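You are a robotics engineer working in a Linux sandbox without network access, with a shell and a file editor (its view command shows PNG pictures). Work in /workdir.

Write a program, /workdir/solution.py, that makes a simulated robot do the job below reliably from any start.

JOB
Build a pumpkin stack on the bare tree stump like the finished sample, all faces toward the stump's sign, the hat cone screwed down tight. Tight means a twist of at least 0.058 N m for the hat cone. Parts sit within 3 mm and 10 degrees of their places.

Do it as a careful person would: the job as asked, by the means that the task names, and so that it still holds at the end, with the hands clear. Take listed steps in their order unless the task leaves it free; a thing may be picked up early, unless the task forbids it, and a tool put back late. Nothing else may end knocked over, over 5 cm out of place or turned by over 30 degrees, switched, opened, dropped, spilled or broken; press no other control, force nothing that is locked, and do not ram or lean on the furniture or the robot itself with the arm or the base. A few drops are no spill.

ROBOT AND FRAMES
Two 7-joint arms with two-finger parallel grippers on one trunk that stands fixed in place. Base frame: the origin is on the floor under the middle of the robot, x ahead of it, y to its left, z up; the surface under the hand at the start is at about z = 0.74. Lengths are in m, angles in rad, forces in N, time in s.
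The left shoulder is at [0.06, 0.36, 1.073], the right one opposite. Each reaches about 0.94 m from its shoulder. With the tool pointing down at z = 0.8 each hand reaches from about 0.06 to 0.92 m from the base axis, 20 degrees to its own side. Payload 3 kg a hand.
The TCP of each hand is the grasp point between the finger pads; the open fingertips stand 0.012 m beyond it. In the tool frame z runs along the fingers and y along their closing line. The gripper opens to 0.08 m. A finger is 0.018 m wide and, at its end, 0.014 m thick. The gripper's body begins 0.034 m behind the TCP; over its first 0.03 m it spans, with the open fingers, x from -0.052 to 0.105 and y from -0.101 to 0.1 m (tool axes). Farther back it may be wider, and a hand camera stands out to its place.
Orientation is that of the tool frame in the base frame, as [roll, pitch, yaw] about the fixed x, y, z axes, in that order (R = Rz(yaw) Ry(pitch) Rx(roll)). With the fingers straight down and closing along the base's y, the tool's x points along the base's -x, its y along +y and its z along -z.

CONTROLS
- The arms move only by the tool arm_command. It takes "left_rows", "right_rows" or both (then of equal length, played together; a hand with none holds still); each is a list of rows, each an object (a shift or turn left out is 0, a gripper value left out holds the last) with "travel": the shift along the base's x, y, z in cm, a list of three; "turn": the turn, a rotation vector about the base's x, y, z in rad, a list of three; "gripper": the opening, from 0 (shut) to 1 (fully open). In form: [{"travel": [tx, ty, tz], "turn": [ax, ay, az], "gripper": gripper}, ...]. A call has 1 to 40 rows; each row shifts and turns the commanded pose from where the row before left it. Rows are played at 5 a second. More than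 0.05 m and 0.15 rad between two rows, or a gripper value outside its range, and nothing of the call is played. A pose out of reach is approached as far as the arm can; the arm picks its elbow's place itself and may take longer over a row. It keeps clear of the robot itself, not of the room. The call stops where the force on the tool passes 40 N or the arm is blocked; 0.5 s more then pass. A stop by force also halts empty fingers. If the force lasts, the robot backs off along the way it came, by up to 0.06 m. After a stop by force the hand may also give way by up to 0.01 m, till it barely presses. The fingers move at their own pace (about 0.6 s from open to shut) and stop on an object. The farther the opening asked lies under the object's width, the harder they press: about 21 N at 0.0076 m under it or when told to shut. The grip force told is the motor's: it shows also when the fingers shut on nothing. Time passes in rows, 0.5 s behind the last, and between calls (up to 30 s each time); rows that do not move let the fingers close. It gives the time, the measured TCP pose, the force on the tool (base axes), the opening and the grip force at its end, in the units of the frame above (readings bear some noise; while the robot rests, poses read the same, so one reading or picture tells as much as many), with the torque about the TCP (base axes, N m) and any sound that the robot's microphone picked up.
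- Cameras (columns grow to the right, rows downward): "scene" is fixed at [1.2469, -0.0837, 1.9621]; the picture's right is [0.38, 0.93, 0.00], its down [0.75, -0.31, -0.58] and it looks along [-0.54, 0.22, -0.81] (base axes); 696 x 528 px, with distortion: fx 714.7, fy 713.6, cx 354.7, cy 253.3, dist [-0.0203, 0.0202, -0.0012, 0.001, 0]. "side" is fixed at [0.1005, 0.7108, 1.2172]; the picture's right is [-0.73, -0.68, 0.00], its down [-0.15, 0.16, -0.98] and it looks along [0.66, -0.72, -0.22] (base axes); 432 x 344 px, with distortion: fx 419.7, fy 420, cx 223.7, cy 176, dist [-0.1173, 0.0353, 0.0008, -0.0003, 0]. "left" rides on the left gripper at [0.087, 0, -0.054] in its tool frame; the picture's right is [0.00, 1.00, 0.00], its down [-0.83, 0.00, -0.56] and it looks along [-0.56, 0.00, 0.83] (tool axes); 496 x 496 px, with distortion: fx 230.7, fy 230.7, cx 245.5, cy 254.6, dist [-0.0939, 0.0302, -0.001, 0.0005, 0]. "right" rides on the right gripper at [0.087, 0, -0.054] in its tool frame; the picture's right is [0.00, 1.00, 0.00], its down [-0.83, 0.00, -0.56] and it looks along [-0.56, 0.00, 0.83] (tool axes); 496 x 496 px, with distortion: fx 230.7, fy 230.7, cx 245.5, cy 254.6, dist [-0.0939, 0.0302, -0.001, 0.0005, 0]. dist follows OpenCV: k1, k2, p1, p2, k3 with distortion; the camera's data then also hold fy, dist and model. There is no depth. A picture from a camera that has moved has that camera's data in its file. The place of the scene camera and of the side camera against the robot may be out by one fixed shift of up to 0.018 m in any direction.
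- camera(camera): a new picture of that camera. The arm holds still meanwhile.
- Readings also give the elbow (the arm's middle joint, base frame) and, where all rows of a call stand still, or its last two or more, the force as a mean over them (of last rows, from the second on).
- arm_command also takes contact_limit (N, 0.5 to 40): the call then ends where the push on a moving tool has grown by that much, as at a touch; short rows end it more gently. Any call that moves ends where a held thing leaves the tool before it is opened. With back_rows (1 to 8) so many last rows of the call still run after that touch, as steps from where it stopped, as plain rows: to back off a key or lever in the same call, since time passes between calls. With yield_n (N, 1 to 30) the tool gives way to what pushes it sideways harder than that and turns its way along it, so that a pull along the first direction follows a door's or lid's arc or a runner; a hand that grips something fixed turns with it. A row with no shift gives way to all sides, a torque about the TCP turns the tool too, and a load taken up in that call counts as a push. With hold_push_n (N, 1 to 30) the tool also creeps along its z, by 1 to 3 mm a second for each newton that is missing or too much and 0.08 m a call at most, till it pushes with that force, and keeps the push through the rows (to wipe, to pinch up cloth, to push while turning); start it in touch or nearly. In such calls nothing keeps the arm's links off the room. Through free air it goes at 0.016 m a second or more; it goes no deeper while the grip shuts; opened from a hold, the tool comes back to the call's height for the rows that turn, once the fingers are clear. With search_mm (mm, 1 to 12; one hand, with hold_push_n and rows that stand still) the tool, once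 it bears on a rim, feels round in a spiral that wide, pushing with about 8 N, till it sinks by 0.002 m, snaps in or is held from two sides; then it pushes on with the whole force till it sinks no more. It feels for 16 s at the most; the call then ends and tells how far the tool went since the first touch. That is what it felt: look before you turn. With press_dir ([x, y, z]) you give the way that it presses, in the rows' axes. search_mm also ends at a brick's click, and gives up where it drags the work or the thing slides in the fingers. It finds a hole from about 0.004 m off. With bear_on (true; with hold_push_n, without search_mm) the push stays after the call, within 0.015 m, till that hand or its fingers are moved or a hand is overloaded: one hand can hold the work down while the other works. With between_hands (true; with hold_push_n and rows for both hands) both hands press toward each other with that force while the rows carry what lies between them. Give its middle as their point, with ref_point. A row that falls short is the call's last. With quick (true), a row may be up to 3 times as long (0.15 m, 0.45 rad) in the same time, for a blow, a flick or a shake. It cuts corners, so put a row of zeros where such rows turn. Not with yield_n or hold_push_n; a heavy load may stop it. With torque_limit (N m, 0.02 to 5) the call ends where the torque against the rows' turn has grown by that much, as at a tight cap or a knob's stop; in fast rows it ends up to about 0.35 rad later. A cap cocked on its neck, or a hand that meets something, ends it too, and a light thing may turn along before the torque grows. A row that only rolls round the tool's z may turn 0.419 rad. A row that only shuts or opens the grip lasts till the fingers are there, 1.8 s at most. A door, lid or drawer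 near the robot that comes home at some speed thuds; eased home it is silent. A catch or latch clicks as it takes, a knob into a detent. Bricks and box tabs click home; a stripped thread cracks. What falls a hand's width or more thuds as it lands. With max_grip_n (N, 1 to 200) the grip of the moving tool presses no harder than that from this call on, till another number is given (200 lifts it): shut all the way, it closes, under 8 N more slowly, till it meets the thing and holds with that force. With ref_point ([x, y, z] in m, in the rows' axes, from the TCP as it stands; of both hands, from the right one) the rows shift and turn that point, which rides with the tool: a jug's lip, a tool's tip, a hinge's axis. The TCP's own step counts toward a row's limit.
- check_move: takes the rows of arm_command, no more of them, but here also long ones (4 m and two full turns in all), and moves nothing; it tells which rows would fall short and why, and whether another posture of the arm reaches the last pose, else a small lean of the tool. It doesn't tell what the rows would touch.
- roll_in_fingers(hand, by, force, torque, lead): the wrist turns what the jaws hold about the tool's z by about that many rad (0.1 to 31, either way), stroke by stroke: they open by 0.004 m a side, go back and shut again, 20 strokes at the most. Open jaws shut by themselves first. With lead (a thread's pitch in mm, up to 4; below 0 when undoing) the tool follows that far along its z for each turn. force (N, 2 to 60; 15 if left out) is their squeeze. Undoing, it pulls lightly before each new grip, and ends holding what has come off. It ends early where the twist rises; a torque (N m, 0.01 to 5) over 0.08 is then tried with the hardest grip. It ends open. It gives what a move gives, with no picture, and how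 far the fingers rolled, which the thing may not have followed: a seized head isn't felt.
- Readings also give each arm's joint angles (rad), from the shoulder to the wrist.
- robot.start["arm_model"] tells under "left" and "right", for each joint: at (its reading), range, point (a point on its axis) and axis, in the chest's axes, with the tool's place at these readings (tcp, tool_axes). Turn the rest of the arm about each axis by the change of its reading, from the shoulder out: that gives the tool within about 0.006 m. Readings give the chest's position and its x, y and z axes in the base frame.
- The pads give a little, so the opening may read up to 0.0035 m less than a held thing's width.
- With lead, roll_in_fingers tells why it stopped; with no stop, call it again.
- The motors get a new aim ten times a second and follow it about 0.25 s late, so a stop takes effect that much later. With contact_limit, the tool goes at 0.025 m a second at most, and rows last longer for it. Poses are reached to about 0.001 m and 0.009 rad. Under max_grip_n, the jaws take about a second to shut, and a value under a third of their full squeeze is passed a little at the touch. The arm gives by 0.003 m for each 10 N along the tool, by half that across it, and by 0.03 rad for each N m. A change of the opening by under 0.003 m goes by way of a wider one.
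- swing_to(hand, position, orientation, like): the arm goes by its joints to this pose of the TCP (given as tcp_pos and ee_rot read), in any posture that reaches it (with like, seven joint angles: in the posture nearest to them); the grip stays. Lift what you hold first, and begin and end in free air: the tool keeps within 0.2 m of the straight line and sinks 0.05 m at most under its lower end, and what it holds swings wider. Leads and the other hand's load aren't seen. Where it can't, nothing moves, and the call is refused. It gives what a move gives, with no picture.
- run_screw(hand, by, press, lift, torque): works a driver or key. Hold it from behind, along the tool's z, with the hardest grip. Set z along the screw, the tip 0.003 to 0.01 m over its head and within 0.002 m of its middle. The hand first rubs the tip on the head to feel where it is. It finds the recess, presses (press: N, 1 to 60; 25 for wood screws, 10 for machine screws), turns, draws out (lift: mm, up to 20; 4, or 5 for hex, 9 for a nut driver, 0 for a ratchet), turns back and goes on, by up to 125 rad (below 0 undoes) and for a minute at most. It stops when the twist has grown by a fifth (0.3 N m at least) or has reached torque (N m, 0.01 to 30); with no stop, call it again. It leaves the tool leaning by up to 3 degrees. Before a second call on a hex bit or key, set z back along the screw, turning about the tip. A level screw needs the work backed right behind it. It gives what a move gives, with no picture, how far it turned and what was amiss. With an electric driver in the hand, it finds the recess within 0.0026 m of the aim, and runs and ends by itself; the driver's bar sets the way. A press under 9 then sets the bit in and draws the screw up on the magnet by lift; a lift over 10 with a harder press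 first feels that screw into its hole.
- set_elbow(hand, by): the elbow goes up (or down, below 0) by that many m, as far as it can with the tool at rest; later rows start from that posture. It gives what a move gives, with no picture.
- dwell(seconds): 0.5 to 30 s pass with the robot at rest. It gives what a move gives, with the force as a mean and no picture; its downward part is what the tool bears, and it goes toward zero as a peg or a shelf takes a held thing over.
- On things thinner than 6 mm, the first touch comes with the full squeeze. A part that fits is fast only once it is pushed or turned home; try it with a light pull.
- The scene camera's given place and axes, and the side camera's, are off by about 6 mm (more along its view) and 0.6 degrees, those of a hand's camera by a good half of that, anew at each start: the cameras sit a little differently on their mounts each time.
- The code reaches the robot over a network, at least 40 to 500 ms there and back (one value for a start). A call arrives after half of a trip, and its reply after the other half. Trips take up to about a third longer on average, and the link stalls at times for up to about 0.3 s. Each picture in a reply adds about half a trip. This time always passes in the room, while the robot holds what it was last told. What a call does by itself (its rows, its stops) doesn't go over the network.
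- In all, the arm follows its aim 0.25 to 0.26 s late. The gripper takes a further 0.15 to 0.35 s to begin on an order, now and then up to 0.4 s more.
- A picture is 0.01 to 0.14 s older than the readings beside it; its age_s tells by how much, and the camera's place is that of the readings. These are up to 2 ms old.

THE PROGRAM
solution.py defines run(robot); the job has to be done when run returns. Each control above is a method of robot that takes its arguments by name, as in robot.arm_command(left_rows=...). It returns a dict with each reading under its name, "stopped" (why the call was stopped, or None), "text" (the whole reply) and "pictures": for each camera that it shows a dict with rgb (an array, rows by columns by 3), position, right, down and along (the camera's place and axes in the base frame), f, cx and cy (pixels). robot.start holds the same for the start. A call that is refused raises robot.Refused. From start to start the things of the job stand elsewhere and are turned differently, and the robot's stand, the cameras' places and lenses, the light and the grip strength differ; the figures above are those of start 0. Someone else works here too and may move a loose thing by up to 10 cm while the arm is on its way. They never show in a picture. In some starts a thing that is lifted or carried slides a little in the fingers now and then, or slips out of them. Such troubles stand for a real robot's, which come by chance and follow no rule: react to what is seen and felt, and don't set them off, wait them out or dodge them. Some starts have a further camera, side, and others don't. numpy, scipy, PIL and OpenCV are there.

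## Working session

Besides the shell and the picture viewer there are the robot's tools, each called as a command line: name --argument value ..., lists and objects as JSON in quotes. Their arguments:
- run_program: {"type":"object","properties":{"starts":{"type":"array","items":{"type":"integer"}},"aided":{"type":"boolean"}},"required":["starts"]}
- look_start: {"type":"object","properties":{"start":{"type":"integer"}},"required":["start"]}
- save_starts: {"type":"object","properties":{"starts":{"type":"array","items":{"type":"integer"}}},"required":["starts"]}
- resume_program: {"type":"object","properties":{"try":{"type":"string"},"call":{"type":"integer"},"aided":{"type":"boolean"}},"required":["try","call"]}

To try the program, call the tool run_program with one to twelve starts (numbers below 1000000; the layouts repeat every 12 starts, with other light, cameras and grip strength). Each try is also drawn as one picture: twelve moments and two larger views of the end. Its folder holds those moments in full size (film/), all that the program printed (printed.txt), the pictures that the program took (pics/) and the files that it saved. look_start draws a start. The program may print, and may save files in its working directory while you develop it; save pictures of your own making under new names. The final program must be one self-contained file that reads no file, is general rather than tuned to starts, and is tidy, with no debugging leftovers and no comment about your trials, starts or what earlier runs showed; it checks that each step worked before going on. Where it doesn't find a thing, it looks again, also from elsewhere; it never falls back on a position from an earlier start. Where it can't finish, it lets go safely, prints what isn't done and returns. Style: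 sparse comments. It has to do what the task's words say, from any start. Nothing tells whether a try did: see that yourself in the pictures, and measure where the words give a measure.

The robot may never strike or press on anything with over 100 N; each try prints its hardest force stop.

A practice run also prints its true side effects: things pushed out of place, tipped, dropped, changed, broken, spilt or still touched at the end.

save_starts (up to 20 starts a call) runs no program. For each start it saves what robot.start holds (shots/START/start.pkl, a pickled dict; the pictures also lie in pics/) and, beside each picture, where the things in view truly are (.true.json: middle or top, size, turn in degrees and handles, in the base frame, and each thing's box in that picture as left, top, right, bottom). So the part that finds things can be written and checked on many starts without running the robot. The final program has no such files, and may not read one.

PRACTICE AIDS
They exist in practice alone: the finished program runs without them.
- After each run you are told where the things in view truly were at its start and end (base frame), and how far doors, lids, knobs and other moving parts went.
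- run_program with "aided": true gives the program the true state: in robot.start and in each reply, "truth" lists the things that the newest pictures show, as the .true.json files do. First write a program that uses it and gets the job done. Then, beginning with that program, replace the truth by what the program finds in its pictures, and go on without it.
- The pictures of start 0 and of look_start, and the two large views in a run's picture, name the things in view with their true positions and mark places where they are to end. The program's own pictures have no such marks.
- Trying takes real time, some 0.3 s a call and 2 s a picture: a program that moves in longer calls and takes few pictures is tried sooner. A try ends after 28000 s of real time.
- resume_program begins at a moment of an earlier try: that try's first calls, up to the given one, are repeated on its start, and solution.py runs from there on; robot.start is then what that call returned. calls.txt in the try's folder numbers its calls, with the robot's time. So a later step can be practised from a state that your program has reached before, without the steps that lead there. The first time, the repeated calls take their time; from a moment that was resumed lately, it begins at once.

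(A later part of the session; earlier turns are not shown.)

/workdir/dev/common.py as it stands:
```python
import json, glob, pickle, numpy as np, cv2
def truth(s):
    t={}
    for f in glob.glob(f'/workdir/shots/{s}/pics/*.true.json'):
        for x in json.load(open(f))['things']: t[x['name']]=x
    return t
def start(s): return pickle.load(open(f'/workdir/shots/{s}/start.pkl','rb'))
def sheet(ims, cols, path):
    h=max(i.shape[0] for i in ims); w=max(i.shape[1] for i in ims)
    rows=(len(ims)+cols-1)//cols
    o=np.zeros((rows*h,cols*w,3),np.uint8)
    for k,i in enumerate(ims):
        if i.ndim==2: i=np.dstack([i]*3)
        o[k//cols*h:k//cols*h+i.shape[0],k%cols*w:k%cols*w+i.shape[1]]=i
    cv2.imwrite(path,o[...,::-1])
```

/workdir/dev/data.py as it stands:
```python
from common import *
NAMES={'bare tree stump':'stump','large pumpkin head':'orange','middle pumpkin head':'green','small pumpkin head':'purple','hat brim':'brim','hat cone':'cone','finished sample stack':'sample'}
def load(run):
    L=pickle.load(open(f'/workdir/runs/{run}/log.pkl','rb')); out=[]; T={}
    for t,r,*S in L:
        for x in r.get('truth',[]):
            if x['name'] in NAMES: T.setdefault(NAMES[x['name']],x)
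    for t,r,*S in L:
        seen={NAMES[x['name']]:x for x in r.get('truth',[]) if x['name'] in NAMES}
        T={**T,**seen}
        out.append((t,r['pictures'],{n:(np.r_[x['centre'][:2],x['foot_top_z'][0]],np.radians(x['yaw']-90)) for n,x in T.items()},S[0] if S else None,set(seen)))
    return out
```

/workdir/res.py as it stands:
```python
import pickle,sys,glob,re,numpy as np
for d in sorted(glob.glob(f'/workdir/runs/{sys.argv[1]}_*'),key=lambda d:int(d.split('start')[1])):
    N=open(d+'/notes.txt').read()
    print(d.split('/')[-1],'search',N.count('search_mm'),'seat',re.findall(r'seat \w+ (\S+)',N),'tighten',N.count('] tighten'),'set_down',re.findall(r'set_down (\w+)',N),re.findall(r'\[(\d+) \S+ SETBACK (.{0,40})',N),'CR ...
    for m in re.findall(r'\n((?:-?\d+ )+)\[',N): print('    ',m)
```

run_program --starts '[84,85,86,87,88,89,90,91,92,93,94,95]' --aided true

```text
start 84: the program ran to its end; ended at 522 s after 236 calls; force stops 0; side effects: none; picture: runs/026_start84/film.png
truly, at the start (base frame, m): bare tree stump middle [0.744, 0.213, 0.959], turned -123.0 degrees; large pumpkin head middle [0.902, 0.217, 0.9], turned -137.0 degrees; middle pumpkin head middle [0.673, 0.132, 0.897], turned 96.0 degrees; small pumpkin head middle [0.65, 0.343, 0.894], turned -156.0 degrees; hat brim middle [0.589, 0.278, 0.887], turned -142.0 degrees; hat cone middle [0.822, 0.123, 0.905], turned 122.0 degrees; notebook middle [0.449, 0.59, 0.886], turned 135.0 degrees; finished sample stack middle [0.799, 0.41, 0.979], turned -45.0 degrees
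truly, at the end (base frame, m): bare tree stump middle [0.717, 0.212, 0.959], turned -125.0 degrees; large pumpkin head middle [0.717, 0.212, 0.93], turned -126.0 degrees; middle pumpkin head middle [0.717, 0.212, 0.967], turned -125.0 degrees; small pumpkin head middle [0.716, 0.212, 0.998], turned -125.0 degrees; hat brim middle [0.716, 0.212, 1.02], turned -125.0 degrees; hat cone middle [0.717, 0.212, 1.052], turned 107.0 degrees; finished sample stack middle [0.799, 0.41, 0.979], turned -45.0 degrees
truly, parts that move: top white drawer tower drawer slides from 0 (shut) to 304 (open) mm: 0 at the start, 0 to 0 on the way, 0 at the end; second white drawer tower drawer slides from 0 (shut) to 304 (open) mm: 0 at the start, 0 to 0 on the way, 0 at the end; top drawer slides from 0 (shut) to 304 (open) mm: 0 at the start, 0 to 0 on the way, 0 at the end
The stack is built; the hat cone held against a twist of 0.12 N m.
t 522 calls 236 cpu 21

start 85: the program ran to its end; ended at 618 s after 260 calls; force stops 0; side effects: none; picture: runs/026_start85/film.png
truly, at the start (base frame, m): bare tree stump middle [0.737, 0.268, 0.959], turned -47.0 degrees; large pumpkin head middle [0.658, 0.344, 0.9], turned -113.0 degrees; middle pumpkin head middle [0.783, 0.113, 0.897], turned 137.0 degrees; small pumpkin head middle [0.729, 0.057, 0.894], turned -132.0 degrees; hat brim middle [0.633, 0.191, 0.887], turned -12.0 degrees; hat cone middle [0.884, 0.297, 0.905], turned -84.0 degrees; finished sample stack middle [0.799, 0.41, 0.979], turned -45.0 degrees; notebook middle [0.449, 0.59, 0.886], turned 135.0 degrees
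truly, at the end (base frame, m): bare tree stump middle [0.722, 0.282, 0.959], turned -45.0 degrees; large pumpkin head middle [0.722, 0.282, 0.93], turned -44.0 degrees; middle pumpkin head middle [0.722, 0.282, 0.967], turned -45.0 degrees; small pumpkin head middle [0.722, 0.282, 0.998], turned -45.0 degrees; hat brim middle [0.722, 0.282, 1.02], turned -46.0 degrees; hat cone middle [0.722, 0.282, 1.052], turned -88.0 degrees; finished sample stack middle [0.799, 0.41, 0.979], turned -45.0 degrees
truly, parts that move: top white drawer tower drawer slides from 0 (shut) to 304 (open) mm: 0 at the start, 0 to 0 on the way, 0 at the end; top drawer slides from 0 (shut) to 304 (open) mm: 0 at the start, 0 to 0 on the way, 0 at the end; second white drawer tower drawer slides from 0 (shut) to 304 (open) mm: 0 at the start, 0 to 0 on the way, 0 at the end
Setback: the fingers have lost their hold.
The stack is built; the hat cone held against a twist of 0.12 N m.
t 618 calls 260 cpu 28

start 86: the program ran to its end; ended at 517 s after 217 calls; force stops 0; side effects: none; picture: runs/026_start86/film.png
truly, at the start (base frame, m): bare tree stump middle [0.481, -0.368, 0.959], turned -122.0 degrees; large pumpkin head middle [0.592, -0.214, 0.9], turned 106.0 degrees; middle pumpkin head middle [0.464, -0.477, 0.897], turned -179.0 degrees; small pumpkin head middle [0.659, -0.393, 0.894], turned 174.0 degrees; hat brim middle [0.467, -0.215, 0.887], turned 146.0 degrees; hat cone middle [0.552, -0.475, 0.905], turned -179.0 degrees; notebook middle [0.585, 0.1, 0.886], turned 90.0 degrees; finished sample stack middle [0.705, -0.275, 0.979], turned -90.0 degrees
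truly, at the end (base frame, m): bare tree stump middle [0.482, -0.368, 0.959], turned -124.0 degrees; large pumpkin head middle [0.482, -0.368, 0.93], turned -124.0 degrees; middle pumpkin head middle [0.482, -0.368, 0.967], turned -124.0 degrees; small pumpkin head middle [0.482, -0.368, 0.998], turned -124.0 degrees; hat brim middle [0.482, -0.367, 1.02], turned 146.0 degrees; hat cone middle [0.482, -0.368, 1.052], turned 157.0 degrees; finished sample stack middle [0.705, -0.275, 0.979], turned -90.0 degrees
truly, parts that move: top drawer slides from 0 (shut) to 304 (open) mm: 0 at the start, 0 to 0 on the way, 0 at the end; top white drawer tower drawer slides from 0 (shut) to 304 (open) mm: 0 at the start, 0 to 0 on the way, 0 at the end; second white drawer tower drawer slides from 0 (shut) to 304 (open) mm: 0 at the start, 0 to 0 on the way, 0 at the end
The stack is built; the hat cone held against a twist of 0.14 N m.
t 517 calls 217 cpu 22

start 87: the program ran to its end; ended at 540 s after 242 calls; force stops 0; side effects: none; picture: runs/026_start87/film.png
truly, at the start (base frame, m): bare tree stump middle [0.565, -0.363, 0.959], turned -82.0 degrees; large pumpkin head middle [0.572, -0.22, 0.9], turned -88.0 degrees; middle pumpkin head middle [0.653, -0.257, 0.897], turned 139.0 degrees; small pumpkin head middle [0.466, -0.392, 0.894], turned -125.0 degrees; hat brim middle [0.557, -0.477, 0.887], turned -175.0 degrees; hat cone middle [0.7, -0.415, 0.905], turned -19.0 degrees; notebook middle [0.635, 0.1, 0.886], turned 90.0 degrees; finished sample stack middle [0.755, -0.275, 0.979], turned -90.0 degrees; top drawer middle [0.627, 0.1, 0.729], slid to 0.0 (shut 0.0, open 0.304)
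truly, at the end (base frame, m): bare tree stump middle [0.567, -0.362, 0.959], turned -84.0 degrees; large pumpkin head middle [0.567, -0.362, 0.93], turned -85.0 degrees; middle pumpkin head middle [0.567, -0.362, 0.967], turned -85.0 degrees; small pumpkin head middle [0.567, -0.362, 0.998], turned -85.0 degrees; hat brim middle [0.567, -0.362, 1.02], turned -175.0 degrees; hat cone middle [0.567, -0.362, 1.052], turned -42.0 degrees; finished sample stack middle [0.755, -0.275, 0.979], turned -90.0 degrees
truly, parts that move: top drawer slides from 0 (shut) to 304 (open) mm: 0 at the start, 0 to 0 on the way, 0 at the end; top white drawer tower drawer slides from 0 (shut) to 304 (open) mm: 0 at the start, 0 to 0 on the way, 0 at the end; second white drawer tower drawer slides from 0 (shut) to 304 (open) mm: 0 at the start, 0 to 0 on the way, 0 at the end
Setback: the green pumpkin is not where it was.
The stack is built; the hat cone held against a twist of 0.13 N m.
t 540 calls 242 cpu 25

start 88: the program ran to its end; ended at 843 s after 332 calls; force stops 0; side effects: none; picture: runs/026_start88/film.png
truly, at the start (base frame, m): bare tree stump middle [0.638, 0.159, 0.959], turned -128.0 degrees; large pumpkin head middle [0.636, 0.362, 0.9], turned -135.0 degrees; middle pumpkin head middle [0.734, 0.044, 0.897], turned 38.0 degrees; small pumpkin head middle [0.83, 0.145, 0.894], turned -35.0 degrees; hat brim middle [0.716, 0.258, 0.887], turned -142.0 degrees; hat cone middle [0.903, 0.235, 0.905], turned 37.0 degrees; notebook middle [0.414, 0.555, 0.886], turned 135.0 degrees; finished sample stack middle [0.764, 0.375, 0.979], turned -45.0 degrees
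truly, at the end (base frame, m): bare tree stump middle [0.642, 0.157, 0.959], turned -120.0 degrees; large pumpkin head middle [0.642, 0.157, 0.93], turned -117.0 degrees; middle pumpkin head middle [0.641, 0.157, 0.967], turned -120.0 degrees; small pumpkin head middle [0.641, 0.156, 0.998], turned -120.0 degrees; hat brim middle [0.642, 0.156, 1.02], turned -120.0 degrees; hat cone middle [0.642, 0.157, 1.052], turned 28.0 degrees; finished sample stack middle [0.764, 0.375, 0.979], turned -45.0 degrees
truly, parts that move: top drawer slides from 0 (shut) to 304 (open) mm: 0 at the start, 0 to 0 on the way, 0 at the end; top white drawer tower drawer slides from 0 (shut) to 304 (open) mm: 0 at the start, 0 to 0 on the way, 0 at the end; second white drawer tower drawer slides from 0 (shut) to 304 (open) mm: 0 at the start, 0 to 0 on the way, 0 at the end
Setback: the fingers have lost their hold.
Setback: the fingers have lost their hold.
The stack is built; the hat cone held against a twist of 0.12 N m.
t 843 calls 332 cpu 43

start 89: the program ran to its end; ended at 532 s after 235 calls; force stops 0; side effects: none; picture: runs/026_start89/film.png
truly, at the start (base frame, m): bare tree stump middle [0.541, -0.318, 0.959], turned -81.0 degrees; large pumpkin head middle [0.577, -0.169, 0.9], turned -65.0 degrees; middle pumpkin head middle [0.45, -0.433, 0.897], turned -32.0 degrees; small pumpkin head middle [0.451, -0.171, 0.894], turned 180.0 degrees; hat brim middle [0.57, -0.428, 0.887], turned -72.0 degrees; hat cone middle [0.443, -0.231, 0.905], turned -36.0 degrees; finished sample stack middle [0.705, -0.225, 0.979], turned -90.0 degrees; notebook middle [0.585, 0.15, 0.886], turned 90.0 degrees
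truly, at the end (base frame, m): bare tree stump middle [0.541, -0.318, 0.959], turned -79.0 degrees; large pumpkin head middle [0.541, -0.318, 0.93], turned -82.0 degrees; middle pumpkin head middle [0.541, -0.318, 0.967], turned -80.0 degrees; small pumpkin head middle [0.541, -0.318, 0.998], turned -80.0 degrees; hat brim middle [0.542, -0.319, 1.02], turned -79.0 degrees; hat cone middle [0.541, -0.318, 1.052], turned -43.0 degrees; finished sample stack middle [0.705, -0.225, 0.979], turned -90.0 degrees
truly, parts that move: top drawer slides from 0 (shut) to 304 (open) mm: 0 at the start, 0 to 0 on the way, 0 at the end; top white drawer tower drawer slides from 0 (shut) to 304 (open) mm: 0 at the start, 0 to 0 on the way, 0 at the end; second white drawer tower drawer slides from 0 (shut) to 304 (open) mm: 0 at the start, 0 to 0 on the way, 0 at the end
Setback: the orange pumpkin is not where it was.
The stack is built; the hat cone held against a twist of 0.12 N m.
t 532 calls 235 cpu 25

start 90: the program ran to its end; ended at 591 s after 225 calls; force stops 0; side effects: none; picture: runs/026_start90/film.png
truly, at the start (base frame, m): bare tree stump middle [0.629, 0.159, 0.959], turned -99.0 degrees; large pumpkin head middle [0.836, 0.228, 0.9], turned -173.0 degrees; middle pumpkin head middle [0.668, 0.369, 0.897], turned -135.0 degrees; small pumpkin head middle [0.704, 0.268, 0.894], turned 20.0 degrees; hat brim middle [0.782, 0.112, 0.887], turned 104.0 degrees; hat cone middle [0.922, 0.301, 0.905], turned 116.0 degrees; notebook middle [0.449, 0.59, 0.886], turned 135.0 degrees; finished sample stack middle [0.799, 0.41, 0.979], turned -45.0 degrees
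truly, at the end (base frame, m): bare tree stump middle [0.632, 0.158, 0.959], turned -94.0 degrees; large pumpkin head middle [0.632, 0.158, 0.93], turned -94.0 degrees; middle pumpkin head middle [0.632, 0.158, 0.967], turned -94.0 degrees; small pumpkin head middle [0.632, 0.157, 0.998], turned -94.0 degrees; hat brim middle [0.632, 0.157, 1.02], turned 85.0 degrees; hat cone middle [0.632, 0.158, 1.052], turned 95.0 degrees; finished sample stack middle [0.799, 0.41, 0.979], turned -45.0 degrees
truly, parts that move: top white drawer tower drawer slides from 0 (shut) to 304 (open) mm: 0 at the start, 0 to 0 on the way, 0 at the end; second white drawer tower drawer slides from 0 (shut) to 304 (open) mm: 0 at the start, 0 to 0 on the way, 0 at the end; top drawer slides from 0 (shut) to 304 (open) mm: 0 at the start, 0 to 0 on the way, 0 at the end
The stack is built; the hat cone held against a twist of 0.12 N m.
t 591 calls 225 cpu 19

start 91: the program ran to its end; ended at 522 s after 232 calls; force stops 0; side effects: none; picture: runs/026_start91/film.png
truly, at the start (base frame, m): bare tree stump middle [0.646, 0.158, 0.959], turned 87.0 degrees; large pumpkin head middle [0.566, 0.267, 0.9], turned 89.0 degrees; middle pumpkin head middle [0.776, 0.102, 0.897], turned -24.0 degrees; small pumpkin head middle [0.753, 0.21, 0.894], turned 62.0 degrees; hat brim middle [0.83, 0.271, 0.887], turned -51.0 degrees; hat cone middle [0.918, 0.249, 0.905], turned -28.0 degrees; notebook middle [0.414, 0.555, 0.886], turned 135.0 degrees; finished sample stack middle [0.764, 0.375, 0.979], turned -45.0 degrees
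truly, at the end (base frame, m): bare tree stump middle [0.632, 0.157, 0.959], turned 89.0 degrees; large pumpkin head middle [0.632, 0.156, 0.93], turned 89.0 degrees; middle pumpkin head middle [0.632, 0.156, 0.967], turned 89.0 degrees; small pumpkin head middle [0.632, 0.156, 0.998], turned 89.0 degrees; hat brim middle [0.632, 0.157, 1.02], turned -91.0 degrees; hat cone middle [0.632, 0.157, 1.052], turned -55.0 degrees; finished sample stack middle [0.764, 0.375, 0.979], turned -45.0 degrees
truly, parts that move: top white drawer tower drawer slides from 0 (shut) to 304 (open) mm: 0 at the start, 0 to 0 on the way, 0 at the end; top drawer slides from 0 (shut) to 304 (open) mm: 0 at the start, 0 to 0 on the way, 0 at the end; second white drawer tower drawer slides from 0 (shut) to 304 (open) mm: 0 at the start, 0 to 0 on the way, 0 at the end
The stack is built; the hat cone held against a twist of 0.12 N m.
t 522 calls 232 cpu 21

start 92: the program ran to its end; ended at 635 s after 269 calls; force stops 0; side effects: none; picture: runs/026_start92/film.png
truly, at the start (base frame, m): bare tree stump middle [0.851, 0.274, 0.959], turned -22.0 degrees; large pumpkin head middle [0.649, 0.371, 0.9], turned -42.0 degrees; middle pumpkin head middle [0.648, 0.269, 0.897], turned -53.0 degrees; small pumpkin head middle [0.595, 0.317, 0.894], turned -29.0 degrees; hat brim middle [0.789, 0.173, 0.887], turned -136.0 degrees; hat cone middle [0.716, 0.394, 0.905], turned 126.0 degrees; notebook middle [0.484, 0.626, 0.886], turned 135.0 degrees
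truly, at the end (base frame, m): bare tree stump middle [0.851, 0.275, 0.959], turned -22.0 degrees; large pumpkin head middle [0.851, 0.275, 0.93], turned -23.0 degrees; middle pumpkin head middle [0.851, 0.275, 0.967], turned -23.0 degrees; small pumpkin head middle [0.851, 0.275, 0.998], turned -22.0 degrees; hat brim middle [0.851, 0.275, 1.02], turned 158.0 degrees; hat cone middle [0.851, 0.275, 1.052], turned 56.0 degrees; finished sample stack middle [0.834, 0.445, 0.979], turned -45.0 degrees
truly, parts that move: top drawer slides from 0 (shut) to 304 (open) mm: 0 at the start, 0 to 0 on the way, 0 at the end; top white drawer tower drawer slides from 0 (shut) to 304 (open) mm: 0 at the start, 0 to 0 on the way, 0 at the end; second white drawer tower drawer slides from 0 (shut) to 304 (open) mm: 0 at the start, 0 to 0 on the way, 0 at the end
The stack is built; the hat cone held against a twist of 0.12 N m.
t 635 calls 269 cpu 21

start 93: the program ran to its end; ended at 527 s after 229 calls; force stops 0; side effects: none; picture: runs/026_start93/film.png
truly, at the start (base frame, m): bare tree stump middle [0.746, 0.257, 0.959], turned -48.0 degrees; large pumpkin head middle [0.65, 0.349, 0.9], turned -126.0 degrees; middle pumpkin head middle [0.727, 0.115, 0.897], turned 108.0 degrees; small pumpkin head middle [0.585, 0.263, 0.894], turned -100.0 degrees; hat brim middle [0.879, 0.319, 0.887], turned -125.0 degrees; hat cone middle [0.809, 0.175, 0.905], turned 46.0 degrees; finished sample stack middle [0.764, 0.445, 0.979], turned -45.0 degrees; folded green t-shirt middle [0.828, -0.223, 0.77], turned -134.0 degrees; notebook middle [0.414, 0.626, 0.886], turned 135.0 degrees
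truly, at the end (base frame, m): bare tree stump middle [0.717, 0.274, 0.959], turned -48.0 degrees; large pumpkin head middle [0.716, 0.274, 0.93], turned -48.0 degrees; middle pumpkin head middle [0.717, 0.274, 0.967], turned -48.0 degrees; small pumpkin head middle [0.717, 0.274, 0.998], turned -48.0 degrees; hat brim middle [0.717, 0.274, 1.02], turned -139.0 degrees; hat cone middle [0.717, 0.274, 1.052], turned 37.0 degrees; finished sample stack middle [0.764, 0.445, 0.979], turned -45.0 degrees
truly, parts that move: top drawer slides from 0 (shut) to 304 (open) mm: 0 at the start, 0 to 0 on the way, 0 at the end; top white drawer tower drawer slides from 0 (shut) to 304 (open) mm: 0 at the start, 0 to 0 on the way, 0 at the end; second white drawer tower drawer slides from 0 (shut) to 304 (open) mm: 0 at the start, 0 to 0 on the way, 0 at the end
The stack is built; the hat cone held against a twist of 0.12 N m.
t 527 calls 229 cpu 21

start 94: the program ran to its end; ended at 531 s after 225 calls; force stops 0; side effects: none; picture: runs/026_start94/film.png
truly, at the start (base frame, m): bare tree stump middle [0.529, -0.333, 0.959], turned 82.0 degrees; large pumpkin head middle [0.567, -0.219, 0.9], turned -48.0 degrees; middle pumpkin head middle [0.655, -0.32, 0.897], turned 172.0 degrees; small pumpkin head middle [0.46, -0.225, 0.894], turned 168.0 degrees; hat brim middle [0.674, -0.437, 0.887], turned 85.0 degrees; hat cone middle [0.658, -0.253, 0.905], turned 5.0 degrees; notebook middle [0.635, 0.15, 0.886], turned 90.0 degrees; finished sample stack middle [0.755, -0.225, 0.979], turned -90.0 degrees; folded green t-shirt middle [0.328, -0.743, 0.77], turned -179.0 degrees
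truly, at the end (base frame, m): bare tree stump middle [0.542, -0.398, 0.959], turned 83.0 degrees; large pumpkin head middle [0.542, -0.397, 0.93], turned 84.0 degrees; middle pumpkin head middle [0.542, -0.398, 0.967], turned 84.0 degrees; small pumpkin head middle [0.542, -0.398, 0.998], turned 83.0 degrees; hat brim middle [0.542, -0.398, 1.02], turned 82.0 degrees; hat cone middle [0.542, -0.398, 1.052], turned -20.0 degrees; finished sample stack middle [0.755, -0.225, 0.979], turned -90.0 degrees
truly, parts that move: top white drawer tower drawer slides from 0 (shut) to 304 (open) mm: 0 at the start, 0 to 0 on the way, 0 at the end; top drawer slides from 0 (shut) to 304 (open) mm: 0 at the start, 0 to 0 on the way, 0 at the end; second white drawer tower drawer slides from 0 (shut) to 304 (open) mm: 0 at the start, 0 to 0 on the way, 0 at the end
The stack is built; the hat cone held against a twist of 0.12 N m.
t 531 calls 225 cpu 24

start 95: the program ran to its end; ended at 538 s after 237 calls; force stops 0; side effects: none; picture: runs/026_start95/film.png
truly, at the start (base frame, m): bare tree stump middle [0.514, -0.337, 0.959], turned 91.0 degrees; large pumpkin head middle [0.433, -0.206, 0.9], turned 30.0 degrees; middle pumpkin head middle [0.554, -0.237, 0.897], turned -172.0 degrees; small pumpkin head middle [0.689, -0.399, 0.894], turned 30.0 degrees; hat brim middle [0.496, -0.436, 0.887], turned -2.0 degrees; hat cone middle [0.424, -0.279, 0.905], turned 7.0 degrees; notebook middle [0.585, 0.15, 0.886], turned 90.0 degrees; finished sample stack middle [0.705, -0.225, 0.979], turned -90.0 degrees
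truly, at the end (base frame, m): bare tree stump middle [0.515, -0.337, 0.959], turned 68.0 degrees; large pumpkin head middle [0.515, -0.337, 0.93], turned 66.0 degrees; middle pumpkin head middle [0.515, -0.337, 0.967], turned 67.0 degrees; small pumpkin head middle [0.515, -0.337, 0.998], turned 67.0 degrees; hat brim middle [0.515, -0.337, 1.02], turned -23.0 degrees; hat cone middle [0.515, -0.337, 1.052], turned -37.0 degrees; finished sample stack middle [0.705, -0.225, 0.979], turned -90.0 degrees
truly, parts that move: top white drawer tower drawer slides from 0 (shut) to 304 (open) mm: 0 at the start, 0 to 0 on the way, 0 at the end; top drawer slides from 0 (shut) to 304 (open) mm: 0 at the start, 0 to 0 on the way, 0 at the end; second white drawer tower drawer slides from 0 (shut) to 304 (open) mm: 0 at the start, 0 to 0 on the way, 0 at the end
The stack is built; the hat cone held against a twist of 0.12 N m.
t 538 calls 237 cpu 21
```

```bash
cd /workdir && python res.py 026 | cut -c1-330; cat dev/t26.py | head -40
```

```text
026_start84 search 1 seat ['-0.1', '-0.3', '-1.0', '-0.5', '3.2', '0.8'] tighten 1 set_down ['stump'] [] 
     9 14 10 11 3 13 8 11 14 9 18 
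026_start85 search 1 seat ['-0.1', '-0.3', '-0.4', '-0.4', '3.4', '0.7'] tighten 1 set_down ['stump'] [('53', 'the fingers have lost their hold')] 
     6 11 7 6 9 11 12 17 11 
026_start86 search 0 seat ['-0.2', '-0.8', '0.5', '0.3', '3.5', '0.9'] tighten 1 set_down [] [] 
     2 12 6 13 7 5 13 10 12 15 18 
026_start87 search 1 seat ['-0.3', '-0.6', '-1.0', '-0.7', '4.5', '-0.7'] tighten 1 set_down [] [('52', 'the green pumpkin is not where it was')] 
     7 6 4 9 8 -2 7 6 15 12 12 11 14 
026_start88 search 1 seat ['0.0', '-0.7', '-0.5', '-0.6', '3.6', '0.8'] tighten 1 set_down ['green'] [('55', 'the fingers have lost their hold'), ('139', 'the fingers have lost their hold')] 
     3 5 -1 7 11 8 6 11 4 8 11 12 13 9 12 11 11 15 12 
026_start89 search 1 seat ['-0.1', '-0.9', '-0.8', '-0.1', '3.3', '-0.6'] tighten 1 set_down [] [('25', 'the orange pumpkin is not where it was')] 
     8 6 10 9 12 13 15 
026_start90 search 2 seat ['-0.7', '-0.9', '-0.1', '-0.2', '3.7', '0.9'] tighten 1 set_down [] [] 
     8 6 8 14 12 9 10 16 
026_start91 search 0 seat ['-0.7', '-0.0', '-0.0', '-1.6', '-0.4', '-0.6'] tighten 1 set_down ['stump'] [] 
     7 10 5 14 13 13 14 
026_start92 search 0 seat ['-0.1', '-0.9', '-0.7', '0.2', '4.2', '0.1'] tighten 1 set_down [] [] 
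     6 7 5 8 7 11 11 12 11 15 
026_start93 search 0 seat ['-0.1', '-0.6', '-0.6', '-0.6', '2.8', '0.1'] tighten 1 set_down ['stump'] [] 
     10 12 9 10 9 11 11 16 13 
026_start94 search 0 seat ['1.0', '1.1', '0.2', '0.3', '-0.9', '-3.3'] tighten 1 set_down [] [] 
     8 10 16 10 8 13 13 
026_start95 search 0 seat ['0.1', '-0.1', '-0.0', '-0.7', '-1.0', '-3.0'] tighten 1 set_down [] [] 
     3 0 4 3 6 5 2 4 5 3 -1 0 2 5 7 8 10 11 6 8 14 15 14 7 
from lib import *
import sys
for name,L in logs(sys.argv[1]):
    last=None; out=[]
    for e in L:
        x=etruth(e).get('stump')
        if x:
            c=np.array(x['centre'])
            if last is not None and (abs(wrap(x['yaw']-last[1],360))>2 or norm(c-last[0])>0.003): out.append((last[2],e['n'],round(wrap(x['yaw']-last[1],360)),round(norm(c-last[0])*1e3),e.get('held'),len(e.get('built',[]))))
            last=c,x['yaw'],e['n']
    print(name,out)
```

```bash
cd /workdir/dev && python t26.py 026 | cut -c1-400; tail -75 ../runs/026_start95/notes.txt | cut -c1-200
```

```text
[100 241s]      stump err [ 0.  -0.8  1.7] yaw 0.6 tilt 0/0 True  v2
[100 241s]      seat purple -0.0 paint 0.85
[100 241s] place hat brim
[100 241s]      stump err [ 0.  -0.8  1.7] yaw 0.6 tilt 0/0 True  v2
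[100 241s]      brim err [0.2 0.  1.7] yaw 0.3 tilt 0/0 True  v17
[100 241s]      stump err [ 0.  -0.8  1.7] yaw 0.6 tilt 0/0 True  v2
[100 241s] pick hat brim [ 0.4962 -0.436   0.9002  4.5379  0.    ]
[103 248s]   look [ 0.5  -0.44  1.13  4.54 -0.  ] 
[106 258s]   look [ 0.5  -0.44  0.95  4.54 -0.  ] 
[106 258s]      brim err [ 0.1 -0.1  1.7] yaw 0.2 tilt 0/0 True  v19
[106 258s]     cal [ 1.2  2.  -0.8  0.8  0.4  0.9] [ 0.5868 -0.3038  0.8816]
[110 265s]      settle True [ 0.1  0.2 -0.2 -5.7  5. ]
[111 267s] thread hat brim
[111 267s]      stump err [ 0.1 -0.9  1.6] yaw 0.7 tilt 0/0 True  v4
[114 276s]   look [ 0.51 -0.34  1.08  4.59  0.  ] brim err [-0.2 -0.4  1.5] yaw -0.0 tilt 0/0 True  v0 w 0.0288 hold [0.0001 0.0001 0.0184] 
[114 276s]      in_hand [-0.2  0.1  0.2] [-0.  -0.  -0.7] brim err [-0.3 -0.2  1.3] yaw 0.6 tilt 0/0 True  v0
[114 276s]      stump err [ 0.1 -1.   1.6] yaw 0.8 tilt 0/0 True  v5
[118 281s]      settle True [ 0.   1.   0.2 -2.6 -2. ]
[119 283s]   call {'contact_limit': 3} z 1.0431 F [-0.2, -1.5, -0.7] M 0.01 | stopped in row 8 (right hand): the force on the tool changed by as much as was asked; the commanded pose now lies on the r
[120 285s]   call {'hold_push_n': 4} z 1.0368 F [-0.4, -1.5, 0.4] M -0.01 | None |  []
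[122 286s]   look [ 0.51 -0.34  1.03  4.59  0.  ] brim err [-0.3 -0.3  1. ] yaw -0.5 tilt 0/0 True  v0 w 0.0288 hold [0.0001 0.0001 0.0184] s
[124 290s] let_go
[124 290s] inspect hat brim 0.003
[126 295s]   look [ 0.59 -0.3   1.17  5.86 -0.29] 
[126 295s]      stump err [ 0.6 -0.7  1.6] yaw -0.7 tilt 0/0 True  v2
[126 295s]      seat brim -0.7 paint 0.98
[126 295s] place hat cone
[126 295s]      stump err [ 0.6 -0.7  1.6] yaw -0.7 tilt 0/0 True  v2
[126 295s]      cone err [-0.1 -0.9  1.6] yaw -7.0 tilt 0/0 True  v27
[126 295s]      stump err [ 0.6 -0.7  1.6] yaw -0.7 tilt 0/0 True  v2
[126 295s] pick hat cone [ 0.4239 -0.2799  0.8996  2.618   0.    ]
[128 304s]   look [ 0.42 -0.28  1.13  2.62 -0.  ] 
[131 313s]   look [ 0.42 -0.28  0.95  2.62  0.  ] 
[131 313s]      cone err [-0.3 -0.4  1.6] yaw -7.0 tilt 0/0 True  v29
[131 313s]     cal [ 1.3  1.8 -0.3  1.  -0.   1.2] [ 0.5868 -0.3038  0.8812]
[135 320s]      settle True [ 0.3  0.2 -0.1 -2.   2. ]
[136 322s] thread hat cone
[136 322s]      stump err [ 0.4 -0.8  1.2] yaw -0.4 tilt 0/0 True  v4
[139 331s]   look [ 0.51 -0.34  1.08  2.64  0.  ] cone err [ 0.6 -0.3  1.3] yaw -7.3 tilt 0/1 True  v0 w 0.0273 hold [ 0.0001 -0.0001  0.0179] 
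[139 331s]      in_hand [ 0.5 -0.  -0.6] [-0.  -0.   2.9] cone err [ 0.1 -0.1  1.9] yaw -10.2 tilt 0/1 True  v0
[139 331s]      stump err [ 0.5 -0.9  1.2] yaw -0.2 tilt 0/0 True  v5
[143 336s]      settle True [-1.  -0.1  0.3 -3.9 -4. ]
[144 338s]   call {'contact_limit': 3} z 1.0565 F [-0.1, 0.5, -0.4] M 0.01 | stopped in row 3 (right hand): the force on the tool changed by as much as was asked; the commanded pose now lies on the ro
[145 339s]   call {'hold_push_n': 4} z 1.0501 F [0.9, 0.4, 2.1] M 0.02 | None |  []
[146 340s]   call {'contact_limit': 4} z 1.0501 F [1.3, 1.0, -0.6] M 0.0 | stopped in row 2 (right hand): the force on the tool changed by as much as was asked; the commanded pose now lies on the row'
[147 340s]   look [ 0.51 -0.34  1.05  2.64 -0.  ] cone err [0.7 0.2 1.2] yaw -7.5 tilt 0/0 True  v0 w 0.0272 hold [ 0.0001 -0.0001  0.0179] s
[149 344s] let_go
[149 344s] inspect hat cone 0.0075
[151 352s]   look [ 0.59 -0.32  1.19  5.99 -0.24] 
[151 352s]      stump err [ 0.4 -0.3  1.2] yaw 0.1 tilt 0/0 True  v2
[151 352s]      seat cone -1.0 paint 1.0
[151 352s] screw
[155 361s]   look [ 0.51 -0.34  1.1   6.63  0.  ] 
[155 361s]      stump err [ 0.4 -0.3  1.2] yaw -0.1 tilt 0/0 True  v3
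[159 366s]      settle True [ 0.1  0.9 -0.3  1.9 -7. ]
[161 377s]   call {'torque_limit': 0.116, 'hold_push_n': 12} z 1.0493 F [-2.1, -0.9, 12.8] M 0.0 | None |  []
[162 378s]   call {'torque_limit': 0.116, 'hold_push_n': 12} z 1.0493 F [-2.2, -0.2, 11.1] M 0.02 | None |  []
[170 395s]      settle True [ 0.2  0.5  0.7 -5.   5. ]
[172 405s]   call {'torque_limit': 0.116, 'hold_push_n': 12} z 1.0495 F [-3.9, 0.1, 13.2] M 0.02 | None |  []
[173 406s]   call {'torque_limit': 0.116, 'hold_push_n': 12} z 1.0494 F [-3.9, -0.5, 12.1] M -0.01 | None |  []
[181 423s]      settle True [-0.2 -0.2 -0.2  3.9  0. ]
[183 433s]   call {'torque_limit': 0.116, 'hold_push_n': 12} z 1.0477 F [-3.0, 0.6, 12.3] M 0.03 | None |  []
[184 434s]   call {'torque_limit': 0.116, 'hold_push_n': 12} z 1.0477 F [-2.6, 1.4, 10.6] M 0.01 | None |  []
[192 451s]      settle True [-0.3 -0.1  0.6 -3.1 -0. ]
[194 461s]   call {'torque_limit': 0.116, 'hold_push_n': 12} z 1.0468 F [-0.6, -0.9, 12.3] M 0.02 | None |  []
[195 462s]   call {'torque_limit': 0.116, 'hold_push_n': 12} z 1.0469 F [-0.5, 0.0, 12.1] M -0.03 | None |  []
[203 479s]      settle True [-1.6 -0.8  0.7  1.9 -2. ]
[205 488s]   call {'torque_limit': 0.116, 'hold_push_n': 12} z 1.0475 F [1.5, -2.0, -0.1] M -0.02 | stopped in row 35 (right hand): the torque grew by the amount asked; the commanded pose is now the m
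[205 488s] tighten [ 0.5144 -0.3383  1.0508  1.3963  0.    ]
[206 491s]   call {'bear_on': True, 'hold_push_n': 12} z 1.0471 F [1.0, -5.7, 12.1] M 0.03 | None |  []
3 0 4 3 6 5 2 4 5 3 -1 0 2 5 7 8 10 11 6 8 14 15 14 7 [232 520s] inspect hat cone
[235 530s]   look [ 0.65 -0.3   1.21  5.81 -0.08] s
[235 530s]      stump err [-0.3 -0.4  1.2] yaw -0.0 tilt 0/0 True  v1
[235 530s]      seat cone -3.0 paint 0.98
[235 530s] withdraw
```

```bash
cd /workdir && ls runs/026_start95 runs/026_start95/film; sed -n 200,237p runs/026_start95/calls.txt | cut -c1-170; grep -n "def logs" -A12 dev/lib.py
```

```text
runs/026_start95:
calls.txt
film
film.png
log.pkl
notes.txt
pics
printed.txt
solution.py

runs/026_start95/film:
00_0s.png
01_27s.png
02_47s.png
03_78s.png
04_106s.png
05_143s.png
06_170s.png
07_226s.png
08_288s.png
09_358s.png
10_433s.png
11_538s.png
200 475.4 s arm_command
201 476.4 s arm_command
202 477.5 s arm_command
203 478.6 s arm_command
204 480.2 s arm_command
205 488.4 s arm_command
206 490.7 s arm_command
207 491.8 s arm_command
208 492.8 s arm_command
209 493.9 s arm_command
210 495.0 s arm_command
211 496.1 s arm_command
212 497.2 s arm_command
213 498.2 s arm_command
214 499.3 s arm_command
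215 500.4 s arm_command
216 501.4 s arm_command
217 502.5 s arm_command
218 503.6 s arm_command
219 504.6 s arm_command
220 505.7 s arm_command
221 506.8 s arm_command
222 507.9 s arm_command
223 508.9 s arm_command
224 510.0 s arm_command
225 511.1 s arm_command
226 512.2 s arm_command
227 513.2 s arm_command
228 514.3 s arm_command
229 515.4 s arm_command
230 516.4 s arm_command
231 518.5 s arm_command
232 519.6 s arm_command
233 528.6 s arm_command
234 529.7 s arm_command
235 529.9 s camera
236 531.9 s arm_command
237 538.2 s arm_command
9:def logs(pat):
10-    for d in sorted(glob.glob(f'/workdir/runs/{pat}/log.pkl')):
11-        yield d.split('/')[-2],pickle.load(open(d,'rb'))
12-def eview(e):
13-    side=e['kw']['camera']; S=e['state']
14-    return View(e['r']['pictures'][side],e['mount'].copy(),Frame(S[side+'_tcp_pos'],Rot.from_euler('xyz',S[side+'_ee_rot']).as_matrix()),S[side+'_width'])
15-def etruth(e): return {NAMES[x['name']]:x for x in e['r'].get('truth',[]) if x['name'] in NAMES}
16-def short(t): return t.name.replace('hat ','').split()[0]
17-def tscene(e,T=None):
18-    """scene from truth"""
19-    T=T or etruth(e); sc=Scene()
20-    for t in list(sc.loose)+[sc.sample]:
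21-        x=T.get(short(t))
```

View /workdir/runs/026_start95/film.png

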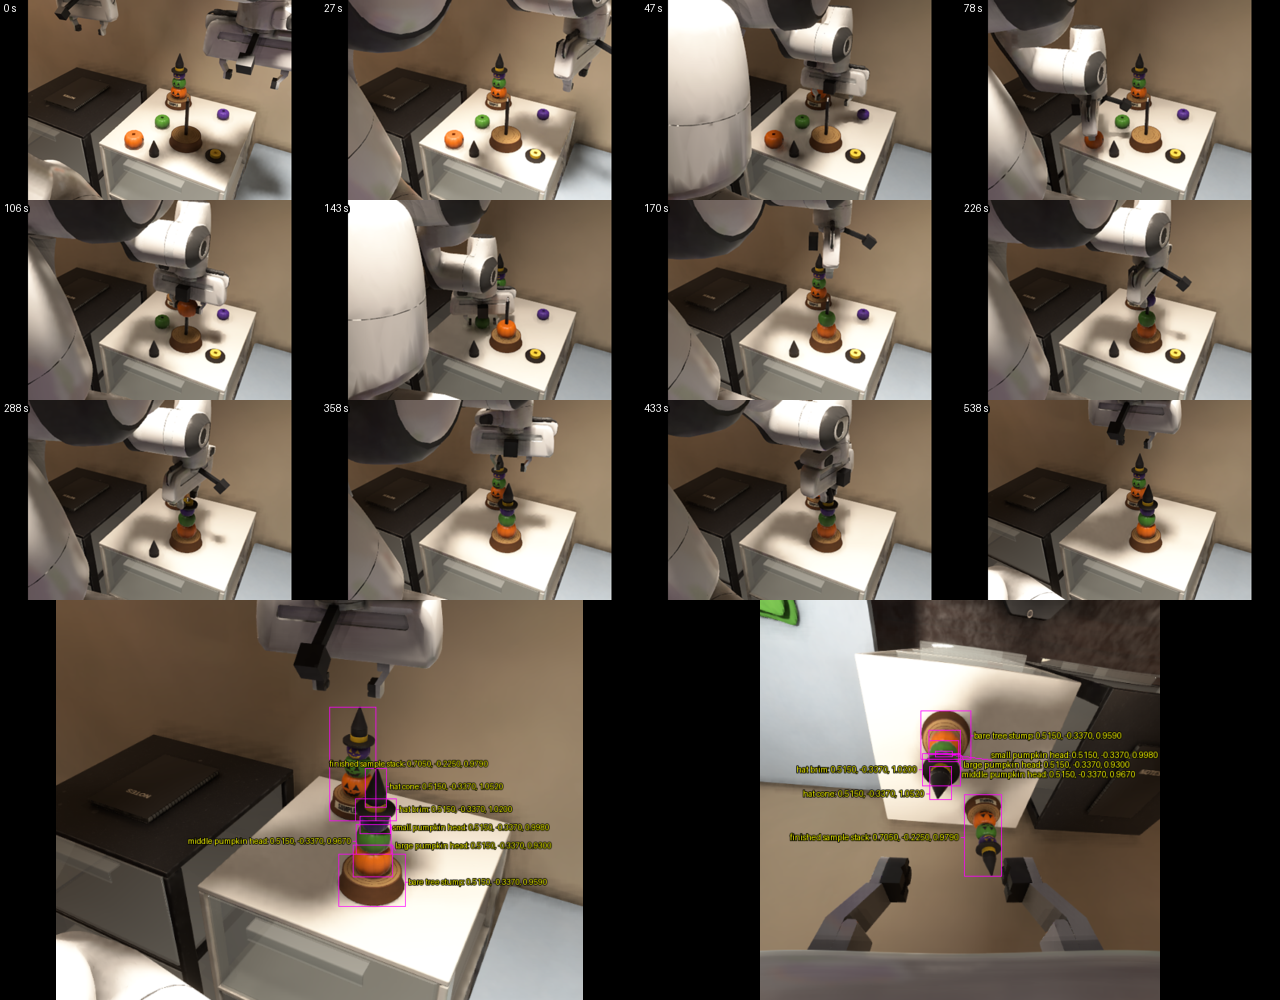

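```bash
cd /workdir/dev && python t26.py '026_*' | cut -c1-300; sed -n 1,77p ../src/z_debug.py
```

```text
026_start84 [(24, 25, 0, 11, None, 0), (25, 26, 0, 28, None, 0), (26, 27, 0, 12, None, 0)]
026_start85 [(157, 158, 0, 12, None, 0), (158, 159, 0, 21, None, 0), (159, 160, 0, 12, None, 0)]
026_start86 []
026_start87 []
026_start88 [(245, 246, 5, 3, None, 0), (305, 306, 3, 1, None, 0)]
026_start89 [(220, 221, 3, 1, None, 0)]
026_start90 [(89, 90, -3, 1, None, 0), (149, 150, 7, 2, None, 0), (209, 210, 3, 1, None, 0)]
026_start91 [(130, 131, 0, 12, None, 0), (131, 132, 0, 16, None, 0), (132, 133, 0, 12, None, 0), (217, 218, 3, 1, None, 0)]
026_start92 []
026_start93 [(103, 104, 0, 12, None, 0), (104, 105, 0, 35, None, 0), (105, 106, 0, 12, None, 0)]
026_start94 [(14, 15, -1, 66, None, 0)]
026_start95 [(204, 205, -5, 4, None, 0)]


import pickle, traceback, time
_run = run
_AM = {'left': {'at': [0.0651, -0.61313, 0.07138, 2.30785, 0.04136, 1.44566, 0.11833], 'range': [[-2.86234, 2.86234], [-1.72788, 1.72788], [-2.86234, 2.86234], [0.10472, 3.03687], [-2.86234, 2.86234], [-0.57596, 3.12414], [-3.64774, 2.07694]], 'point': [[0.06, 0.36, 0.0], [0.06, 0.36, 0.0], [-0.1214, 0.3718, 0.2584], [-0.0547, 0.3616, 0.3058], [0.3335, 0.312, 0.3397], [0.3335, 0.312, 0.3397], [0.4209, 0.3016, 0.2327]], 'axis': [[0.0, 0.0, -1.0], [0.0651, 0.9979, 0.0], [0.5742, -0.0375, -0.8179], [0.1232, 0.9915, 0.041], [-0.9853, 0.1172, 0.1247], [0.1181, 0.993, 0.0], [-0.0001, 0.0, 1.0]], 'slides': [False, False, False, False, False, False, False], 'tcp': [0.4209, 0.3016, 0.1327], 'tool_axes': [[-1.0, 0.0001, -0.0001], [0.0001, 1.0, 0.0], [0.0001, 0.0, -1.0]]}, 'right': {'at': [0.31835, 0.27105, 0.06754, 1.53572, -0.01868, 1.33535, 0.38781], 'range': [[-2.86234, 2.86234], [-1.72788, 1.72788], [-2.86234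, 2.86234], [0.10472, 3.03687], [-2.86234, 2.86234], [-0.57596, 3.12414], [-3.64774, 2.07694]], 'point': [[0.06, -0.36, 0.0], [0.06, -0.36, 0.0], [0.1404, -0.3335, 0.3045], [0.214, -0.3034, 0.2824], [0.578, -0.1564, 0.273], [0.578, -0.1564, 0.273], [0.6595, -0.1231, 0.166]], 'axis': [[0.0, 0.0, 1.0], [-0.313, 0.9498, 0.0], [0.2544, 0.0838, 0.9635], [-0.3741, 0.9272, 0.0181], [0.9002, 0.3677, -0.2333], [-0.3781, 0.9258, 0.0], [0.0, 0.0, -1.0]], 'slides': [False, False, False, False, False, False, False], 'tcp': [0.6595, -0.1231, 0.066], 'tool_axes': [[-1.0, 0.0, 0.0], [0.0, 1.0, 0.0], [0.0, 0.0, -1.0]]}}
_N = {'bare tree stump':'stump','large pumpkin head':'orange','middle pumpkin head':'green','small pumpkin head':'purple','hat brim':'brim','hat cone':'cone','finished sample stack':'sample'}
def _n(t): return t.name.replace('hat ','').split()[0]
class _Spy:
    def __init__(s, r): s.r=r; s.log=[]; s.T={}; s.t=0; s.f=open('notes.txt','w'); s.n=0; s.job=None
    def note(s,*a): print(f'[{s.n} {s.t:.0f}s]',*a,file=s.f,flush=True)
    def __getattr__(s, k):
        v=getattr(s.r,k)
        if k in('start','Refused'): return v
        def call(**kw):
            s.n+=1
            r=v(**kw); j=s.job; s.t=r.get('clock',s.t)
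            s.T.update({_N[x['name']]:x for x in r.get('truth',[]) if x['name'] in _N})
            e=dict(n=s.n,k=k,kw=kw,r=r)
            if k=='camera' and j and j.arm and kw['camera']==j.arm.side:
                e.update(state=j.arm.state,mount=j.mount.copy(),held=[_n(t) for t in j.scene.held],built=[_n(t) for t in j.scene.built],hold=j.hold and (j.hold.at.copy(),j.hold.axes),level=j.scene.centre[2],frames={_n(t):t.frame and (t.frame.at,t.frame.axes) for t in [j.scene.stump,j.scene.sample]+j.scene.parts},sides=j.scene.sides,wall=j.scene.wall,centre=j.scene.centre.copy())
            s.log.append(e)
            if k!='camera' and (r['stopped'] or 'hold_push_n' in kw or 'reach' in r['text'] or 'sound' in r['text'].lower()):
                side=j.arm.side if j.arm else 'left'
                s.note('  call',{a:b for a,b in kw.items() if 'rows' not in a and a!='press_dir'},'z',r[side+'_tcp_pos'][2],'F',r[side+'_force'],'M',r[side+'_moment'][2],'|',r['stopped'],'|',r['text'].split('clock')[0][:300].replace('\n',' '),[l for l in r['text'].split('\n') if 'sound' in l.lower()])
            return r
        return call
def _err(spy,t):
    x=spy.T.get(_n(t))
    if not t.frame: return f'{_n(t)} none'
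    if not x: return f'{_n(t)} {t.frame.at.round(4)} {np.degrees(t.frame.yaw):.1f} tilt {np.degrees(t.tilt):.0f} {t.front_known} v{len(t.views)}'
    c=t.frame.outer(UP*(.079 if t.name=='stump' else t.height/2))
    return f"{_n(t)} err {((c-x['centre'])*1e3).round(1)} yaw {np.degrees(wrap(t.frame.yaw-np.radians(x['yaw']-90),TAU/len(t.twins))):.1f} tilt {np.degrees(t.tilt):.0f}/{x['tilt']} {t.front_known} {t.top_known if t.tilt else ''} v{len(t.views)}"
def run(robot):
    np.set_printoptions(suppress=True,precision=4,linewidth=200,legacy='1.25')
    spy=_Spy(robot)
    def wrapm(c,name,after=None,before=True):
        f=getattr(c,name,None)
        if f is None: return
        def g(self,*a,**k):
            if c is Job: spy.job=self
            if before: spy.note(name,*[getattr(x,'name',x.at if isinstance(x,Frame) else x) for x in a])
            o=f(self,*a,**k)
            if after: after(self,o,*a)
            return o
        setattr(c,name,g)
    for n in ('survey','pick','set_down','thread','inspect','screw','recover','place','roll_upright','tighten','put_away','withdraw'): wrapm(Job,n)
    wrapm(Job,'let_go',lambda j,o,*a:spy.note('let_go'),False)
    wrapm(Job,'look',lambda j,o:spy.note('  look',j.arm.pose.round(2),*[_err(spy,t)+f' w {j.arm.read("width")} hold {j.hold.at}' for t in j.scene.held],''.join(_n(t)[0] if t.views else _n(t)[0].upper() for t in j.scene.loose if not t.views or t.views==[j.view])),False)
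    wrapm(Scene,'refine',lambda s,o,t:spy.note('    ',_err(spy,t)),False)
    wrapm(Scene,'height_off_seat',lambda s,o,t,v:spy.note('     seat',_n(t),round(o*1e3,1),'paint',round(v.paint_share(t,t.frame.at,t.frame.axes,60),2)),False)
    wrapm(Scene,'find_sample',lambda s,o,v:spy.note('     find_sample',o),False)
    wrapm(Arm,'twist',lambda s,o,a:print(f'{o*100:.0f}',end=' ',file=spy.f),False)
    wrapm(Arm,'settle',lambda s,o,g,*a:spy.note('     settle',o,((s.unwind(pose_of(s.frame()))-g)*1e3).round(1)),False)
    wrapm(Scene,'calibrate',lambda s,o:spy.note('    cal',(spy.job.mount*1e3).round(1),s.centre),False)
    wrapm(Setback,'__init__',lambda s,o,*a:spy.note('SETBACK',*a),False)
    ih=globals()['in_hand']
    def ih2(p,v,h):
        o=ih(p,v,h); c=UP*p.height/2
        spy.note('     in_hand',((o.outer(c)-h.outer(c))*1e3).round(1),np.degrees(Rot.from_matrix(o.axes@h.axes.T).as_rotvec()).round(1),_err(spy,p)); return o
    globals()['in_hand']=ih2
    globals()['note']=spy.note
    if robot.start['clock']>0:
        spy.start=dict(robot.start,arm_model=_AM,pictures=spy.camera(camera='scene')['pictures']); spy.start.setdefault('chest position',[0,0,1.073])
        def resumed(j,o):
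            sc=j.scene
            for p in list(sc.parts):
                x=spy.T.get(_n(p))
                if x and x['centre'][2]>.925: sc.assign(p,sc.built); j.done.append(p)
                elif not x or x['tilt']>15: sc.lose(p); j.todo=p
            spy.note({k:(x['centre'],x['yaw'],x['tilt']) for k,x in spy.T.items()})
            j.go(j.overview(0.1)); j.look()
            j.place(j.todo); raise Setback('test done')
        wrapm(Job,'survey',resumed,False)
    try: _run(spy)
    except BaseException: spy.note(traceback.format_exc()); print(traceback.format_exc()[-500:])
    print('t',round(spy.t),'calls',spy.n,'cpu',round(time.process_time()))
    pickle.dump(spy.log,open('log.pkl','wb'))
```

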